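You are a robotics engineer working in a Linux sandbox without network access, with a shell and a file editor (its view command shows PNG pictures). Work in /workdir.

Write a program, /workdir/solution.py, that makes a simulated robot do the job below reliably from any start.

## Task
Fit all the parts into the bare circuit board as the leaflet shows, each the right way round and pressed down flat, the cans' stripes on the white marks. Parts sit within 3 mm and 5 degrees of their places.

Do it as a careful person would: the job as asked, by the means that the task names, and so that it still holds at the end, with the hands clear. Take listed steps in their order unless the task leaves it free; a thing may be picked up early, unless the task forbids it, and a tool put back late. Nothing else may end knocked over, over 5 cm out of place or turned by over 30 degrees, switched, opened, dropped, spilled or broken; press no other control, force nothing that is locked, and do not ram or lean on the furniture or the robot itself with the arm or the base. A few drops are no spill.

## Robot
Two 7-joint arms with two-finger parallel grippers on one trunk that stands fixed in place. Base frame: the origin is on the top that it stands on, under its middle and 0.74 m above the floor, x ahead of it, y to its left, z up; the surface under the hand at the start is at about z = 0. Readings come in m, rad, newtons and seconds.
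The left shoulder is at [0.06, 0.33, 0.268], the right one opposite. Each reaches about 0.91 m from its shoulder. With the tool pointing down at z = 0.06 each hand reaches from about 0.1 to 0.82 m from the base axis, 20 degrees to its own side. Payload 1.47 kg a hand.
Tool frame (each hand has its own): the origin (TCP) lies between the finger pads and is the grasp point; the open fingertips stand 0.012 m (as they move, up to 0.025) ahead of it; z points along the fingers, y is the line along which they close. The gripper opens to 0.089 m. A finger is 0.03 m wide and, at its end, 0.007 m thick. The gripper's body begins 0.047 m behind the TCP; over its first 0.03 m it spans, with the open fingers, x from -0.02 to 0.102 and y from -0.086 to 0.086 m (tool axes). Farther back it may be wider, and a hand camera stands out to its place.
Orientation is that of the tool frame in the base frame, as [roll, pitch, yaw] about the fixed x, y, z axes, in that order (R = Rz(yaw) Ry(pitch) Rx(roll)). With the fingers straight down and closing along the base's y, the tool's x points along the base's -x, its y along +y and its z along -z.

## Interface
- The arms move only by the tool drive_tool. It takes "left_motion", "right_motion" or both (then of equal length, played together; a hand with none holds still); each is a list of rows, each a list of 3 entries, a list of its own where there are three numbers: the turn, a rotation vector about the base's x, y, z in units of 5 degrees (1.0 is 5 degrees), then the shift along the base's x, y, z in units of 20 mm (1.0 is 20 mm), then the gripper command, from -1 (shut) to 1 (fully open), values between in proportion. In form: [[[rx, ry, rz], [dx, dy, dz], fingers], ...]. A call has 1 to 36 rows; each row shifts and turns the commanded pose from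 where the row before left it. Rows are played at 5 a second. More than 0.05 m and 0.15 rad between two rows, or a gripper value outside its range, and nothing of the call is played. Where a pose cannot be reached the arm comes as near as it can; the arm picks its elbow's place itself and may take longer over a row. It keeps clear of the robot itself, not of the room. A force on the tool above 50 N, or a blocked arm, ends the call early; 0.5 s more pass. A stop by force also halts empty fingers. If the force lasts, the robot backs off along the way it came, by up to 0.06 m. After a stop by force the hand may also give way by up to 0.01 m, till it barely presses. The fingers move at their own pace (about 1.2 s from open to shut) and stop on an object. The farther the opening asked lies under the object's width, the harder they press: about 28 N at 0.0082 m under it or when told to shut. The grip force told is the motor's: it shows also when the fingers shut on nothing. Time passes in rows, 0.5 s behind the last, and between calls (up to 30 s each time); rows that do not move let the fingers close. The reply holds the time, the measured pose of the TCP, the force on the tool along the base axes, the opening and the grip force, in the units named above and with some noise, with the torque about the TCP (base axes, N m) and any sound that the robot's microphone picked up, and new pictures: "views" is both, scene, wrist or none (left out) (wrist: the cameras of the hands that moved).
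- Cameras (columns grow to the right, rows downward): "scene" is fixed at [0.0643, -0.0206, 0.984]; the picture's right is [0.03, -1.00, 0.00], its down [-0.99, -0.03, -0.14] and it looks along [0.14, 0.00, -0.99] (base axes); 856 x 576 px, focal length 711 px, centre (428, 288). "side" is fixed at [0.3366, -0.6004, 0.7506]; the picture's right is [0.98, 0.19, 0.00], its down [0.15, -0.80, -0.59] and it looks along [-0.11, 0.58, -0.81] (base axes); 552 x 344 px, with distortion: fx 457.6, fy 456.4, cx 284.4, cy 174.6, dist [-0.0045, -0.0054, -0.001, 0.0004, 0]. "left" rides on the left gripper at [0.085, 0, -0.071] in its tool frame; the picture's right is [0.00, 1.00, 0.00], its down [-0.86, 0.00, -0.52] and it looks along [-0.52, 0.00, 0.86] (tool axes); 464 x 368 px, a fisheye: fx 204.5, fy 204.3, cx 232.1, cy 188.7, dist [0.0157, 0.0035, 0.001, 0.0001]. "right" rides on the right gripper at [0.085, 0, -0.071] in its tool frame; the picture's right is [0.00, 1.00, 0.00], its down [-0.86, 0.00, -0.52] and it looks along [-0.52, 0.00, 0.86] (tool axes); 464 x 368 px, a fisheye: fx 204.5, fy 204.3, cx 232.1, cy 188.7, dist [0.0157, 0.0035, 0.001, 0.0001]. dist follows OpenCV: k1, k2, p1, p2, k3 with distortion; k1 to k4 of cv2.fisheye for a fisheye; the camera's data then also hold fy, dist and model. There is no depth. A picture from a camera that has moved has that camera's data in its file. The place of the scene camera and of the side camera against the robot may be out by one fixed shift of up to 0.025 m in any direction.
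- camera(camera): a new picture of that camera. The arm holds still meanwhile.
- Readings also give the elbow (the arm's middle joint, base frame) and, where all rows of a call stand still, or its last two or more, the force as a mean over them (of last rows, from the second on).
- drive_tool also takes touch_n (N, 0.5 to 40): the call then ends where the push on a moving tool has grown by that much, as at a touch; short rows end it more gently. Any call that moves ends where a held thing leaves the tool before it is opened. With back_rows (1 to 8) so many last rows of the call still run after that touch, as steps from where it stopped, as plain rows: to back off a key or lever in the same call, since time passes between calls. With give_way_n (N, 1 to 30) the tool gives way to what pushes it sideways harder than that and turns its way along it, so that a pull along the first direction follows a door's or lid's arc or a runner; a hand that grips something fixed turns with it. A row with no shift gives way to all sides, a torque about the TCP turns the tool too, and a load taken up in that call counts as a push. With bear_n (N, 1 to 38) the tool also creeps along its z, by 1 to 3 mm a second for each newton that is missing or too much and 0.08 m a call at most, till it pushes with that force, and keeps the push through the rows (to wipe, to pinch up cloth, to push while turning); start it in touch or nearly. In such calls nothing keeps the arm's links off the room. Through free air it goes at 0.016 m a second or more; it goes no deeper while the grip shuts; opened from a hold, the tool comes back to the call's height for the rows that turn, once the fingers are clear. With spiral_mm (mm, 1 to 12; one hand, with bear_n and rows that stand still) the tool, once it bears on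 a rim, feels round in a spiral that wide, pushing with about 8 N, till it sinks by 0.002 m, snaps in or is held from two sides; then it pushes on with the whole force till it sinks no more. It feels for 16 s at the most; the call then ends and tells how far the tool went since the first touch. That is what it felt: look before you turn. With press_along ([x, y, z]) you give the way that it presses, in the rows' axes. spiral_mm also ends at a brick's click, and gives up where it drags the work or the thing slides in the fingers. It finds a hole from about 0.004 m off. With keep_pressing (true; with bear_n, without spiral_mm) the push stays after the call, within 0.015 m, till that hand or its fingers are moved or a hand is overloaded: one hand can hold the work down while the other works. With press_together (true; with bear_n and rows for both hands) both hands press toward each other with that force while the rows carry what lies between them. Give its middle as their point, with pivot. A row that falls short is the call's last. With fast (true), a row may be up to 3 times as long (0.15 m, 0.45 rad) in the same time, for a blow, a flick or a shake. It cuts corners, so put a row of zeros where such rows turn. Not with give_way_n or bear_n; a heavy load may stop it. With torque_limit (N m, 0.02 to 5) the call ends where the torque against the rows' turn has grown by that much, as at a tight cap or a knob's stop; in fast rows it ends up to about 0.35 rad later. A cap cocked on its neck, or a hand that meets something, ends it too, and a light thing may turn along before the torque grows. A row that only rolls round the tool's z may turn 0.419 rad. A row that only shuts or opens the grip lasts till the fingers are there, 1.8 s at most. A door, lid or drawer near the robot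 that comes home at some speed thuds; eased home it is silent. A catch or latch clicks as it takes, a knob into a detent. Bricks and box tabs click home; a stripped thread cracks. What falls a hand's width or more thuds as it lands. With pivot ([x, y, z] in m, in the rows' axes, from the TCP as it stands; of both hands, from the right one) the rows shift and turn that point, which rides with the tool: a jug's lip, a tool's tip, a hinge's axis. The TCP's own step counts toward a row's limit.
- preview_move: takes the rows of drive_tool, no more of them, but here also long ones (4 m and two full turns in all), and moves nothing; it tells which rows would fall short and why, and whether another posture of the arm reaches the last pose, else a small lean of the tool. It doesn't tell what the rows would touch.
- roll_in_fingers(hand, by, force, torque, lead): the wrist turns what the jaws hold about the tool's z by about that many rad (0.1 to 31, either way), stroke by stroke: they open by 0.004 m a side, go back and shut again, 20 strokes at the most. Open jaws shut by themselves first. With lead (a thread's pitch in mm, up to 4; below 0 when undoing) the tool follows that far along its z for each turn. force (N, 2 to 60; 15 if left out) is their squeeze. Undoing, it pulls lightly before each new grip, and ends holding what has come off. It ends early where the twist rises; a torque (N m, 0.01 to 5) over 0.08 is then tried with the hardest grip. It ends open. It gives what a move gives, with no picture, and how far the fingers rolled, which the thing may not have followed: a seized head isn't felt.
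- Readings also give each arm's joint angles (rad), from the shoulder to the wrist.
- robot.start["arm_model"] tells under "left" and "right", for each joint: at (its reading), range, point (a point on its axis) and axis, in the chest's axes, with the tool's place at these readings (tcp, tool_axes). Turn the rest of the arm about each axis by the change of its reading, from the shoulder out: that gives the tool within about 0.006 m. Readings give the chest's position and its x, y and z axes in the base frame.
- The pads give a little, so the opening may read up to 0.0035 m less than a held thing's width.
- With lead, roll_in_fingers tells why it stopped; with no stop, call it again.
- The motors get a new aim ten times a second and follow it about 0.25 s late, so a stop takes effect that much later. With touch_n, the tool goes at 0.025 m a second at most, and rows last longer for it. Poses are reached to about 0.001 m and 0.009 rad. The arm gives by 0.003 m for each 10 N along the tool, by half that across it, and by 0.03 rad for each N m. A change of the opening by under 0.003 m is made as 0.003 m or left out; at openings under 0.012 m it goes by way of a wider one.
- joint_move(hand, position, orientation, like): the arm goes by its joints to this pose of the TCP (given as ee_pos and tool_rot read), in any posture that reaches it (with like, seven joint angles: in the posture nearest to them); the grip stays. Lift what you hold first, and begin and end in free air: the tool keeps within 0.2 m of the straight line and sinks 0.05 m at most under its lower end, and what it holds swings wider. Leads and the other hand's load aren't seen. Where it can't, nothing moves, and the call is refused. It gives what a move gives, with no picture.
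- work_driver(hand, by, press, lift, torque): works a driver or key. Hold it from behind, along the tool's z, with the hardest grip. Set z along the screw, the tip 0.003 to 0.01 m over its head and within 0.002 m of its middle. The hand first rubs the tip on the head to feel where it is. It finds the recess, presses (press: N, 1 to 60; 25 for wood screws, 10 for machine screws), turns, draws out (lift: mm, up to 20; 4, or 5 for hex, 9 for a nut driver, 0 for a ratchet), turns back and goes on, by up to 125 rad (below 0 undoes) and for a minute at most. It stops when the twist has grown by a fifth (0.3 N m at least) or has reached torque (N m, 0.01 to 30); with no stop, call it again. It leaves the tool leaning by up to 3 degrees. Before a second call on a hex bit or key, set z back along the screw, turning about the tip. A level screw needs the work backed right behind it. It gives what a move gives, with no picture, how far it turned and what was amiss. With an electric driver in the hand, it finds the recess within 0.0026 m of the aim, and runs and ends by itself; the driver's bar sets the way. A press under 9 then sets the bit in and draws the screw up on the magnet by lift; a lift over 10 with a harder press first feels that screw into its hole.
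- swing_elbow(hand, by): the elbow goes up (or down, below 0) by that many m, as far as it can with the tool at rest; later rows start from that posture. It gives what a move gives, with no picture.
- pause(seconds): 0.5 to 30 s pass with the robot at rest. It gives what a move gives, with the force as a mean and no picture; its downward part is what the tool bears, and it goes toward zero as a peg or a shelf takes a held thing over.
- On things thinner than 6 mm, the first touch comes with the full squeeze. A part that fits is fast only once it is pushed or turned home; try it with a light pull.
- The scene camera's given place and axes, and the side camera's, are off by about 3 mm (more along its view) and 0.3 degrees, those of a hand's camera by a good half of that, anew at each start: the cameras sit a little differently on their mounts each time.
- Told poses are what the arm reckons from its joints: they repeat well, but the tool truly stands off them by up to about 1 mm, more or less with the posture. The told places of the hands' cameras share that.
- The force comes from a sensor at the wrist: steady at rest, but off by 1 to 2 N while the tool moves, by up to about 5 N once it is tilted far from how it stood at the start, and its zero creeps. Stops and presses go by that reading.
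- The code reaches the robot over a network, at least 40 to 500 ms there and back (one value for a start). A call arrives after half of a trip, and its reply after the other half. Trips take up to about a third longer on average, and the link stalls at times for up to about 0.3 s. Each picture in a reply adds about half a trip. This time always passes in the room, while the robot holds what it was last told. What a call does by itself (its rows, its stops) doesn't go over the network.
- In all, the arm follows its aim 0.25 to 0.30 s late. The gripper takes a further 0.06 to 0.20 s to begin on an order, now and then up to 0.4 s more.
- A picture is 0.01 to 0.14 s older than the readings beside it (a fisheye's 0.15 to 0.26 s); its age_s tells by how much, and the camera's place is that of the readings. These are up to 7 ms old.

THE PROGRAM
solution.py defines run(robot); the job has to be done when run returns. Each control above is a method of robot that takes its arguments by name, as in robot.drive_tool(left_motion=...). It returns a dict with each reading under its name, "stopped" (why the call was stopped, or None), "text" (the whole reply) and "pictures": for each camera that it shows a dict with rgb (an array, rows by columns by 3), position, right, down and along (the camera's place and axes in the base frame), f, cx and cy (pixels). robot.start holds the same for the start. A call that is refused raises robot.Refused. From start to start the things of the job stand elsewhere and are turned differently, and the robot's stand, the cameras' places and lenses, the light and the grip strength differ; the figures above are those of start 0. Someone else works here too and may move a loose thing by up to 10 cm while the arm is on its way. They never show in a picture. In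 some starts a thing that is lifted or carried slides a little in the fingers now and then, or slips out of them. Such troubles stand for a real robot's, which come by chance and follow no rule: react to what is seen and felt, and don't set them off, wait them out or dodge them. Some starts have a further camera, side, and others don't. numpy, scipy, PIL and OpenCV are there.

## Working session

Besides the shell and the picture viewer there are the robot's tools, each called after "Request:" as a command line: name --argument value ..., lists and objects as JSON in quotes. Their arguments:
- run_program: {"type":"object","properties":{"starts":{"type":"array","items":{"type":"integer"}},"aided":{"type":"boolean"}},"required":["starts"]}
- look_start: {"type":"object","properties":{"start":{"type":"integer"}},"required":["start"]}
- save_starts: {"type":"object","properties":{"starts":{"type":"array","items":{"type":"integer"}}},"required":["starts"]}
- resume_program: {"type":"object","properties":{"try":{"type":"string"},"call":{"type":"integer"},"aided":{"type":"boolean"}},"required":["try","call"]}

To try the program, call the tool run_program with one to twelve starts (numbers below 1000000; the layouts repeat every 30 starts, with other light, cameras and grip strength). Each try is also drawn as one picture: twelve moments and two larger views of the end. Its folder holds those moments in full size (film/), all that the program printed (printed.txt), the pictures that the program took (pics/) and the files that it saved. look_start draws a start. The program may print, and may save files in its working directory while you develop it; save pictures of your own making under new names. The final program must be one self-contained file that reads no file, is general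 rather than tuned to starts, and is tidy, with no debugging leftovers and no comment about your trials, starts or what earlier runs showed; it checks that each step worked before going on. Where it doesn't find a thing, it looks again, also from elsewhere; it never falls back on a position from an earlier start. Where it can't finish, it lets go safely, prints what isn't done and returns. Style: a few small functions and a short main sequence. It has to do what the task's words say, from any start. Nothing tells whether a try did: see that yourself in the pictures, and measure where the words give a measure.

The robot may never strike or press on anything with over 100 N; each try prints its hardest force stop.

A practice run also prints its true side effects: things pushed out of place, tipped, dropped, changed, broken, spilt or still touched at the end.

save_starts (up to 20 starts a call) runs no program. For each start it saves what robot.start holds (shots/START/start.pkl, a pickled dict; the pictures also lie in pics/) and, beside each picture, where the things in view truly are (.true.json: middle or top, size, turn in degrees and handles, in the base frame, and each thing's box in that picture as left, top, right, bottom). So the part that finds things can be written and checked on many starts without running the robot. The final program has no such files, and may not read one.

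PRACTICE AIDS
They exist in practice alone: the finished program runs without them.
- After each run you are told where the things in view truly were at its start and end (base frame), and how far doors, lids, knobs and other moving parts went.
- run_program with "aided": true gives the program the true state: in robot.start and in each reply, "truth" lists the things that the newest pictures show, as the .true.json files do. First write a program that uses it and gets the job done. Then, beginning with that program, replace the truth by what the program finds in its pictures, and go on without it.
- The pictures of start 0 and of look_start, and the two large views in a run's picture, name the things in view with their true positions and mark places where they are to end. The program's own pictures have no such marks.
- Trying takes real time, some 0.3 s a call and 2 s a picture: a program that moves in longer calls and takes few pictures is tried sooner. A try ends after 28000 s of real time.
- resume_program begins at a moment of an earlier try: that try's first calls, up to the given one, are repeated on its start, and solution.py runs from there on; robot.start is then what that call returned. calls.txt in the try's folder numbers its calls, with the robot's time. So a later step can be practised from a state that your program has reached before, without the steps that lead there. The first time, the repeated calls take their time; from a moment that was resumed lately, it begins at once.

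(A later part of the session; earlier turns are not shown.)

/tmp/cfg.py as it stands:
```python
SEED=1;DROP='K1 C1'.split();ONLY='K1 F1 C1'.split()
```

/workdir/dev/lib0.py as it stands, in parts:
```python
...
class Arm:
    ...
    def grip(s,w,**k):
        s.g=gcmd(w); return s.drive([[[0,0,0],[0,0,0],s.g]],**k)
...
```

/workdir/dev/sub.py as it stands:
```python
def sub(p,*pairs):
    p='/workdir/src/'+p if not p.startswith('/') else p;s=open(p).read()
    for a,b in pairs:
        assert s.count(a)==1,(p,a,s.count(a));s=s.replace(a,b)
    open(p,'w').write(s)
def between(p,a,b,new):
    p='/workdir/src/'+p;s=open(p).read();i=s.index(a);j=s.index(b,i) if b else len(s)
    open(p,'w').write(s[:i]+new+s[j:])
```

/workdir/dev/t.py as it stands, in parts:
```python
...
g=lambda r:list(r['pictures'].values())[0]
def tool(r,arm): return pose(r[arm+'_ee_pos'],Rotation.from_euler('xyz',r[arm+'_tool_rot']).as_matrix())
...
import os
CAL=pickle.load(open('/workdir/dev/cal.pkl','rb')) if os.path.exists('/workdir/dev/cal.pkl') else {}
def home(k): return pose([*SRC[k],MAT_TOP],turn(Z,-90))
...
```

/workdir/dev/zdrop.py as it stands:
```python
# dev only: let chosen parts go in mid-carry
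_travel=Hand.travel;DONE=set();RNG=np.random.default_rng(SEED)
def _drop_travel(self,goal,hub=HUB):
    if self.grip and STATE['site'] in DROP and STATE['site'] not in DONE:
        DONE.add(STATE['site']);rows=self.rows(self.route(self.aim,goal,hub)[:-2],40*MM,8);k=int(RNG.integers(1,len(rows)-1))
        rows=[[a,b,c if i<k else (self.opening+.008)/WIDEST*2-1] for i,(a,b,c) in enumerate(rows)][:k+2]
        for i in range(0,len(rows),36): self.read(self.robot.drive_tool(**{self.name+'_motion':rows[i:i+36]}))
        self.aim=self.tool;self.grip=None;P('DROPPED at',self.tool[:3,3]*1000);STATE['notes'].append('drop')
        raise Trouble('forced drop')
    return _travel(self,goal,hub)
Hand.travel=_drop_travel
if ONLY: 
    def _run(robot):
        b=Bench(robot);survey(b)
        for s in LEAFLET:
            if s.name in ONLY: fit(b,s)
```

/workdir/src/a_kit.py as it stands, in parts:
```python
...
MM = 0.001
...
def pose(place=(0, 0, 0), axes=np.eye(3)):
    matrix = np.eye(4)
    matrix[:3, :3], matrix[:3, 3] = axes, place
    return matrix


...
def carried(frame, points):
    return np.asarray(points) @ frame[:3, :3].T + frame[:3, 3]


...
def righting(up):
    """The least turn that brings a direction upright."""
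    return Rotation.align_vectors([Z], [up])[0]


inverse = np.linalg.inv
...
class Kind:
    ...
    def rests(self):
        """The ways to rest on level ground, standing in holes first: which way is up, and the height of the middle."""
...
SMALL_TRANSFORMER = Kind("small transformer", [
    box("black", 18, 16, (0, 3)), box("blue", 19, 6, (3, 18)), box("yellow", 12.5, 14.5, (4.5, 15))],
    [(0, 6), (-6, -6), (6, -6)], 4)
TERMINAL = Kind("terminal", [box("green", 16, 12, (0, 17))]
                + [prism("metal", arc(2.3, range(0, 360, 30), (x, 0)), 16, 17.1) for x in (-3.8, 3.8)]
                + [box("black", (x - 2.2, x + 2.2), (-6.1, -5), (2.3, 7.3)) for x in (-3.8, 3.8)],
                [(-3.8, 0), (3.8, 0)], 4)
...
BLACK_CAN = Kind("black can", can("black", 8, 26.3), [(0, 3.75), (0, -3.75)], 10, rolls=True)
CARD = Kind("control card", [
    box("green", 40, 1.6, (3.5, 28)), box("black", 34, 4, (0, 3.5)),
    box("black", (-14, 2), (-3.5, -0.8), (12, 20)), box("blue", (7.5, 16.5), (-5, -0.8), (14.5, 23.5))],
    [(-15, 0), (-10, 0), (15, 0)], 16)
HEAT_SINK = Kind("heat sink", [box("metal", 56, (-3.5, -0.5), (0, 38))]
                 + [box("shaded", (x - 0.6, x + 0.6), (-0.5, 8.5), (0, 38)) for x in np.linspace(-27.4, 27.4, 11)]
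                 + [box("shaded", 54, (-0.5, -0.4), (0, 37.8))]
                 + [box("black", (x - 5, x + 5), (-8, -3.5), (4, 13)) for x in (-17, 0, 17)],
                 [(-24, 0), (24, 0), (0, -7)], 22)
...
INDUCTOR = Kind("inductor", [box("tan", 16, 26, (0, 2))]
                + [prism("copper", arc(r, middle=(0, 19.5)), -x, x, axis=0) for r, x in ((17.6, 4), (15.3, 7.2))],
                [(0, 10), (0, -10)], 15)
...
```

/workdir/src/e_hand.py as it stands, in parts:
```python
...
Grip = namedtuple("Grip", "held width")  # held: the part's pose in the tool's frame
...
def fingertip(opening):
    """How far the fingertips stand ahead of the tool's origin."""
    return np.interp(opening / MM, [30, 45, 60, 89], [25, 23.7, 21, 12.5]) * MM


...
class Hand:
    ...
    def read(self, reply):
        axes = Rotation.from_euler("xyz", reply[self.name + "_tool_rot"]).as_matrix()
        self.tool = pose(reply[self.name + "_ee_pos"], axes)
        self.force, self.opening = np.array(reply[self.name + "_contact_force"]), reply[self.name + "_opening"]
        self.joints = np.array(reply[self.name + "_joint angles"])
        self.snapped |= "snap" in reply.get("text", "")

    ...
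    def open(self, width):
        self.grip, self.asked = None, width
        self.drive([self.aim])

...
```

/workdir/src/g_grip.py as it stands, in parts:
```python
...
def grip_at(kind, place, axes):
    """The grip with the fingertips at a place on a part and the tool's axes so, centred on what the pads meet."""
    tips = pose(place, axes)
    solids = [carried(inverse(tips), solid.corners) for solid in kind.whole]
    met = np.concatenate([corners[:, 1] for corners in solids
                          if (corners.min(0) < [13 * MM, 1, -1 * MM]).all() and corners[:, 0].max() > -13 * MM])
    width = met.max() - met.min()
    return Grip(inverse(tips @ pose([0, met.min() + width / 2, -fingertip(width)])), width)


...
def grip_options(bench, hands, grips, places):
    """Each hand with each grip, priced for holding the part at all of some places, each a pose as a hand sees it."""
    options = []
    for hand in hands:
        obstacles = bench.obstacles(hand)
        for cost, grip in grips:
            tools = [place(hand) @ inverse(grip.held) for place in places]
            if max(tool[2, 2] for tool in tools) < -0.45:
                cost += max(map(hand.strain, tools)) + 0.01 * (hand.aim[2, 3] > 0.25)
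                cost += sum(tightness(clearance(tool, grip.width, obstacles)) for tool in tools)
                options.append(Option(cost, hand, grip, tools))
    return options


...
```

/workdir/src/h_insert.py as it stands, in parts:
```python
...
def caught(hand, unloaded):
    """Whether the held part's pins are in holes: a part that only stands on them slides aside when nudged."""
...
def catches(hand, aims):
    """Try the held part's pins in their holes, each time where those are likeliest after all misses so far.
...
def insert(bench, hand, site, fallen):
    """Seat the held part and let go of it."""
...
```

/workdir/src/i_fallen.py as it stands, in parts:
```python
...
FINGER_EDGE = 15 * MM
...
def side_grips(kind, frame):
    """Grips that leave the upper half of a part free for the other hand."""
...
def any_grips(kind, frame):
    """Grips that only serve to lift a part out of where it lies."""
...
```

```bash
cd /workdir && cat > /tmp/e.py <<'EOF'
import sys; sys.path.insert(0,'/workdir/dev')
from sub import *
sub('g_grip.py',('''    met = np.concatenate([corners[:, 1] for corners in solids
                          if (corners.min(0) < [13 * MM, 1, -1 * MM]).all() and corners[:, 0].max() > -13 * MM])
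    width = met.max() - met.min()
    return Grip(inverse(tips @ pose([0, met.min() + width / 2, -fingertip(width)])), width)
''','''    met = [y for corners in solids for y in corners[:, 1]
           if (corners.min(0) < [13 * MM, 1, -0.5 * MM]).all() and corners[:, 0].max() > -13 * MM] or [0]
    width = max(met) - min(met)
    return Grip(inverse(tips @ pose([0, min(met) + width / 2, -fingertip(width)])), width)
'''),('if max(tool[2, 2] for tool in tools) < -0.45:','if grip.width > 3 * MM and max(tool[2, 2] for tool in tools) < -0.45:'))
EOF
python3 /tmp/e.py; ./build.sh dev/z0.py /tmp/cfg.py dev/zdrop.py; python3 - <<'EOF'
exec(open('/workdir/dev/t.py').read())
for k in (CARD,HEAT_SINK,INDUCTOR,TERMINAL,SMALL_TRANSFORMER,BLACK_CAN):
    F=pose(axes=righting(k.rests[1][0]).as_matrix());t=time.time()
    print(k.name,len(k.rests),[(np.round(u,1).tolist(),round(h*1000)) for u,h in k.rests[1:6]],[(round(g.width*1000),round(carried(inverse(g.held),-FINGER_EDGE*X)[2]*1000)) for c,g in side_grips(k,F) if (F@inverse(g.held))[2,2]<-.5],len(any_grips(k,F)),round(time.time()-t,1))
EOF
```

```text
1445 solution.py
control card 3 [([0.1, 1.0, 0.0], 3), ([-0.0, -1.0, -0.0], 3)] [(40, 13), (40, 13), (40, 13)] 180 0.1
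heat sink 7 [([0.0, 1.0, -0.2], 7), ([0.0, -1.0, 0.0], 8), ([0.0, 0.0, -1.0], 19), ([0.0, 0.0, 1.0], 25), ([1.0, -0.0, -0.0], 28)] [(56, 17), (56, 17), (56, 17)] 180 0.2
inductor 11 [([1.0, 0.0, -0.0], 8), ([-1.0, -0.0, -0.0], 8), ([0.0, 1.0, 0.1], 17), ([0.0, -1.0, 0.1], 17), ([-0.0, 0.9, -0.4], 18)] [(35, 21), (35, 21), (35, 21)] 180 0.1
terminal 7 [([0.0, 1.0, -0.0], 6), ([-0.0, -1.0, -0.0], 6), ([1.0, 0.0, 0.0], 8), ([-1.0, -0.0, -0.0], 8), ([0.0, -0.0, -1.0], 9)] [(16, 8), (16, 8), (16, 8)] 180 0.1
small transformer 15 [([-0.0, 1.0, -0.1], 8), ([-0.0, -1.0, -0.1], 8), ([0.0, 0.0, -1.0], 9), ([0.0, 0.6, -0.8], 9), ([0.0, -0.6, -0.8], 9)] [(19, 8), (19, 8), (19, 8)] 180 0.1
black can 14 [([0.8, 0.6, 0.0], 8), ([-0.8, 0.6, 0.0], 8), ([1.0, 0.1, 0.0], 8), ([-1.0, 0.1, -0.0], 8), ([0.9, -0.4, 0.0], 8)] [(16, 12), (16, 12), (16, 12)] 180 0.1
```

Request:
run_program --starts '[1]' --aided true

```text
start 1: the program ran to its end; ended at 3127 s after 1939 calls; force stops 0; side effects: none; picture: runs/027_start1/film.png
truly, at the start (base frame, m): round buzzer middle [0.198, 0.163, 0.016], turned -90.0 degrees; blue relay middle [0.198, -0.223, 0.019], turned -90.0 degrees; green terminal connector middle [0.198, 0.287, 0.02], turned -90.0 degrees; small transformer middle [0.198, 0.225, 0.02], turned -90.0 degrees; red film capacitor middle [0.198, -0.285, 0.021], turned -90.0 degrees; red film capacitor middle [0.198, -0.347, 0.021], turned -90.0 degrees; orange blade fuse middle [0.26, 0.287, 0.017], turned -90.0 degrees; orange blade fuse middle [0.26, 0.225, 0.017], turned -90.0 degrees; black can capacitor middle [0.322, 0.287, 0.024], turned -90.0 degrees; black can capacitor middle [0.322, 0.225, 0.024], turned -90.0 degrees; black can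 capacitor middle [0.26, 0.163, 0.024], turned -90.0 degrees; green control card middle [0.259, -0.223, 0.025], turned -90.0 degrees; heat sink middle [0.323, -0.232, 0.03], turned -90.0 degrees; heat sink middle [0.323, -0.338, 0.03], turned -90.0 degrees; copper ring inductor middle [0.26, -0.291, 0.03], turned -90.0 degrees; brown can capacitor middle [0.26, -0.347, 0.031], turned -90.0 degrees
truly, at the end (base frame, m): round buzzer middle [0.198, 0.163, 0.016], turned -90.0 degrees; blue relay middle [0.237, 0.011, 0.028], turned -84.0 degrees; green terminal connector middle [0.198, 0.287, 0.02], turned -90.0 degrees; small transformer middle [0.198, 0.225, 0.02], turned -90.0 degrees; red film capacitor middle [0.198, -0.285, 0.021], turned -90.0 degrees; red film capacitor middle [0.198, -0.347, 0.021], turned -90.0 degrees; orange blade fuse middle [0.26, 0.287, 0.017], turned -90.0 degrees; orange blade fuse middle [0.279, 0.054, 0.031], turned -90.0 degrees; black can capacitor middle [0.322, 0.287, 0.024], turned -90.0 degrees; black can capacitor middle [0.322, 0.225, 0.024], turned -90.0 degrees; black can capacitor middle [0.273, 0.169, 0.022], turned -2.0 degrees; green control card middle [0.259, -0.223, 0.025], turned -90.0 degrees; heat sink middle [0.323, -0.232, 0.03], turned -90.0 degrees; heat sink middle [0.323, -0.338, 0.03], turned -90.0 degrees; copper ring inductor middle [0.26, -0.291, 0.03], turned -90.0 degrees; brown can capacitor middle [0.26, -0.347, 0.031], turned -90.0 degrees
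relay K1: forced drop
relay K1: the part did not go home
relay K1: the part did not go home
relay K1: the part was not found
relay K1: the pins did not find their holes
relay K1: the right hand did not get where it was sent
relay K1: the pins did not find their holes
relay K1: the left hand did not get where it was sent
black can C1: forced drop
black can C1: the part was not found
black can C1: the part was not found
black can C1: the part was not found
black can C1: the part was not found
black can C1: the right hand did not get where it was sent
black can C1: the right hand did not get where it was sent
black can C1: the right hand did not get where it was sent
K1:75drop,top,top F1:1top C1:0drop cpu 271
```

```bash
cd /workdir
head -42 runs/027_start1/trace.txt | cut -c1-250; echo ...; grep -vE "press|caught|free|PREVIEW" runs/027_start1/trace.txt | tail -n +22 | cut -c1-210 | head -70
```

```text
[  33] cal right [244.9 -30.1  20.4][ 0.1  0.2 -0. ] [ 85.3  -0.7 -71.4]
[  97] cal left [245.2 -29.1  20.6][0.1 0.2 0.2] [ 84.1   0.7 -72.3]
[ 123] ===== K1 call 77
[ 123] choose left [(0.23, 'l', 166, 15, '*'), (0.38, 'l', -14, 15), (0.46, 'r', 127, 15)] 0.22
[ 144] confirm [ 198.2 -223.6   14.6][0.  0.  0.2] -> [ 198.8 -222.5   14.6][-0.   0.   0.2]
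[ 156] closed 15.4 15.1 [0.3 0.  0.2] [ 0.  -0.1  0. ]
[ 159] DROPPED at [ 201.  -184.9  130.2]
[ 159] TROUBLE forced drop ['fit', 'fetch_and_insert', 'insert', 'catches', 'approach', '_drop_travel']
[ 179] spots [[199.0, -223.0, 21.0]]
[ 179] PREVIEW left hand would fall short: row 7, 8, 9 (row 7: joint 1 at its end (1 is at the shoulder); short by 0.109 m and 0.0 rad; another posture of the arm reaches the last pose)
[ 217] lying 5 (array([ 198.5, -222.6,   21.8]), 'axis', array([  0.,   0., 100.]), 'up', array([ -0.,   0., 100.])) [('blue relay', -90.0, [198.0, -223.0, 19.0])]
[ 217] choose left [(0.05, 'l', 255, 19, '*'), (0.1, 'l', 256, 19), (0.1, 'l', 255, 19)] 0.05
[ 250] closed 19.0 18.7 [-0.2  0.  -0.4] [-0.5 -0.1  0.2]
[ 268]  press 6  [ 0.3 -0.   5.9][-0.1 -0.3  0.1] 11.7/0 9.5/0 7.2/1 6.3/3 5.9/10
[ 271]   caught
[ 279]  press 41  [ 0.2 -0.1 -1.6][-0.2  0.3  0. ] 5.7/9 5.7/15 5.7/20 5.7/22 5.7/28 5.7/33 5.4/37 -1.5/24
[ 282]   caught
[ 304]  press 41  top 9.2/0 7.2/-0 5.1/-0 4.5/5 4.4/10 4.4/17 4.3/20 4.2/24 4.2/29 4.2/35 4.1/39 4.1/42
[ 305] TROUBLE the part did not go home ['_run', 'fit', 'fetch_and_insert', 'insert', 'push_home']
[ 323] spots [[208.0, -110.0, 34.0]]
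[ 368] lying 6 (array([ 207.1, -109.7,   35.1]), 'axis', array([-1. , 10.8, 99.4]), 'up', array([10.9,  0.9, 99.4])) [('blue relay', 90.0, [207.0, -111.0, 32.0])]
[ 368] choose left [(0.05, 'l', 253, 19, '*'), (0.05, 'l', 73, 19), (0.05, 'l', 162, 15)] 0.05
[ 401] closed 19.0 19.3 [ 0.1  0.  -0.3] [-0.3  0.2  0.4]
[ 413]  press 6  [-0.2  0.4  6.1][ 0.2 -0.1  0.2] 11.5/-0 9.2/-0 7.2/0 6.1/4 6.1/10
[ 415]   caught
[ 425]  press 41  [-0.1  0.2 -3.3][-0.3 -0.3  0.1] 6.0/10 5.9/14 5.7/18 5.6/22 5.6/28 5.6/32 5.2/34 4.9/38 -3.3/24
[ 427]   free
[ 432]  press 6  [ 0.9 -0.5 -1.1][0.2 0.3 0.2] 1.2/-0 -1.1/-0
[ 434]   free
[ 440]  press 6  [ 0.4  0.1 -1.5][0.2 0.3 0.2] 2.8/-0 0.6/0 -1.5/-0
[ 443]   free
[ 448]  press 6  [-0.2  0.3 -1.5][0.4 0.1 0.4] 2.6/-0 0.4/-0 -1.5/-2
[ 451]   caught
[ 451]  press 41  [ 0.1 -0.1 -2.2][0.3 0.2 0.2] 
[ 454]   caught
[ 475]  press 41  top 9.0/-0 6.9/0 5.1/1 4.4/6 4.4/10 4.3/17 4.3/21 4.2/24 4.2/28 4.1/34 4.1/38 4.1/42
[ 477] TROUBLE the part did not go home ['_run', 'fit', 'fetch_and_insert', 'insert', 'push_home']
[ 500] spots [[207.0, -110.0, 34.0]]
[ 500] PREVIEW left hand would fall short: row 9 (row 9: joint 1 at its end (1 is at the shoulder); short by 0.021 m and 0.0 rad; another posture of the arm reaches the last pose)
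[ 500] PREVIEW left hand would fall short: row 9 (row 9: joint 1 at its end (1 is at the shoulder); short by 0.024 m and 0.0 rad; another posture of the arm reaches the last pose)
[ 500] PREVIEW left hand would fall short: row 9 (row 9: joint 1 at its end (1 is at the shoulder); short by 0.027 m and 0.0 rad; another posture of the arm reaches the last pose)
[ 500] PREVIEW left hand would fall short: row 5 (row 5: joint 1 at its end (1 is at the shoulder); short by 0.028 m and 0.0 rad; another posture of the arm reaches the last pose)
...
[ 657] spots []
[ 766] spots [[206.0, -111.0, 34.0]]
[ 831] lying 6 (array([ 206.4, -109.9,   35.3]), 'axis', array([99.6,  2.3,  8.8]), 'up', array([-10.8,  99. ,   8.8])) [('blue relay', 90.0, [206.0, -111.0, 32.0])]
[ 831] choose left [(0.3, 'l', 75, 19, '*'), (0.31, 'r', 59, 19), (0.45, 'l', 75, 19)] 0.3
[ 868] closed 19.0 19.3 [0.3 0.  0.2] [-0.2  0.1 -0.5]
[ 905] held [ 0.3 -0.9  0.8][-0.7 -0.2  1.8] [('blue relay', 0.0, [279.0, -28.0, 165.0])]
[ 914] closed 19.0 19.3 [-0.2  0.  -0.1] [ 0.6  0.  -0.4]
[1430] TROUBLE the pins did not find their holes ['_run', 'fit', 'fetch_and_insert', 'insert', 'catches']
[1430] choose right [(0.7, 'r', 244, 19), (0.7, 'r', 150, 19, '*'), (0.7, 'r', 242, 19)] 0.7
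[1439] choose right [(0.7, 'r', 244, 19), (0.7, 'r', 150, 19, '*'), (0.7, 'r', 242, 19)] 0.7
[1456] laid [ 244.2 -160.8  130.1]
[1476] spots [[246.0, 4.0, 30.0]]
[1521] lying 6 (array([244.3,   1.8,  28.2]), 'axis', array([  -0.8, -100. ,    0. ]), 'up', array([  -0., -100.,    0.])) [('blue relay', 180.0, [244.0, 2.0, 31.0])]
[1521] choose right [(0.3, 'r', 152, 19, '*'), (0.45, 'r', 152, 19), (0.46, 'l', 329, 19)] 0.3
[1553] closed 19.0 18.7 [0.2 0.  0. ] [-0.5  0.2 -0.1]
[1588] held [-0.5  0.6  0.5][-0.4  0.8 -0.7] [('blue relay', 0.0, [280.0, 23.0, 169.0])]
[1602] closed 19.0 19.3 [ 0.2  0.  -0.1] [ 2.2  0.4 -0.1]
[2157] TROUBLE the pins did not find their holes ['_run', 'fit', 'fetch_and_insert', 'insert', 'catches']
[2157] choose left [(0.7, 'l', 243, 19), (0.7, 'l', 151, 19, '*'), (0.7, 'l', 246, 19)] 0.7
[2164] choose left [(0.7, 'l', 243, 19), (0.7, 'l', 151, 19), (0.7, 'l', 246, 19)] 0.97
[2181] laid [300.1  11.6 130.3]
[2181] ===== F1 call 1350
[2187] choose right [(0.01, 'r', 70, 19, '*'), (0.06, 'r', 250, 19), (0.07, 'l', 28, 19)] 0.01
[2195] confirm [260.  226.2  14.6][0.  0.  0.2] -> [260.5 224.8  14.4][-0.  0. -0.]
[2206] closed 19.0 19.3 [ 0.   0.  -0.3] [-0.7  0.7 -0.3]
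[2256] ===== C1 call 1399
[2256] choose right [(0.49, 'r', 68, 16, '*'), (0.5, 'l', 40, 16), (0.79, 'r', 248, 16)] 0.49
[2262] confirm [259.5 163.4  14.6][0.  0.  0.2] -> [259.7 162.7  14.4][-0. -0. -0.]
[2273] closed 16.0 16.0 [-0.5  0.  -0.6] [ 0.   0.2 -0.5]
[2276] DROPPED at [271.4  91.9 130. ]
[2276] TROUBLE forced drop ['fit', 'fetch_and_insert', 'insert', 'likely_turns', 'check_roll', '_drop_travel']
[2294] spots [[-123.0, 144.0, 5.0], [-111.0, -174.0, 4.0], [-110.0, -20.0, 9.0], [-103.0, -161.0, 11.0], [-112.0, -64.0, 2.0]]
[2366] lying 6 False []
[2491] spots []
[2491] TROUBLE the part was not found ['_run', 'fit', 'fetch_and_insert', 'search']
[2529] spots [[-155.0, -277.0, 7.0], [-127.0, 205.0, 10.0], [-174.0, -304.0, 9.0], [-133.0, -319.0, 14.0]]
[2593] lying 4 False []
[2707] spots []
[2707] TROUBLE the part was not found ['_run', 'fit', 'fetch_and_insert', 'search']
[2746] spots [[-154.0, -274.0, 7.0], [-127.0, -312.0, 9.0], [-162.0, -288.0, 4.0]]
[2860] spots []
[2860] TROUBLE the part was not found ['_run', 'fit', 'fetch_and_insert', 'search']
[2898] spots [[-151.0, -266.0, 9.0], [-171.0, -290.0, 3.0], [-139.0, -251.0, 14.0], [-124.0, -313.0, 11.0]]
[3013] spots []
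[3013] TROUBLE the part was not found ['_run', 'fit', 'fetch_and_insert', 'search']
[3052] spots [[-123.0, 207.0, 9.0], [-181.0, -315.0, -4.0], [-136.0, -324.0, 13.0]]
[3106] lying 3 False []
[3116] TROUBLE the right hand did not get where it was sent ['search', 'inspect', 'make_way_for', 'park', '_drop_travel', 'travel', 'move']
[3116] spots []
[3121] TROUBLE the right hand did not get where it was sent ['ever_wider_views', 'look_round', 'make_way_for', 'park', '_drop_travel', 'travel', 'move']
[3121] spots []
[3127] TROUBLE the right hand did not get where it was sent ['ever_wider_views', 'look_round', 'make_way_for', 'park', '_drop_travel', 'travel', 'move']
```

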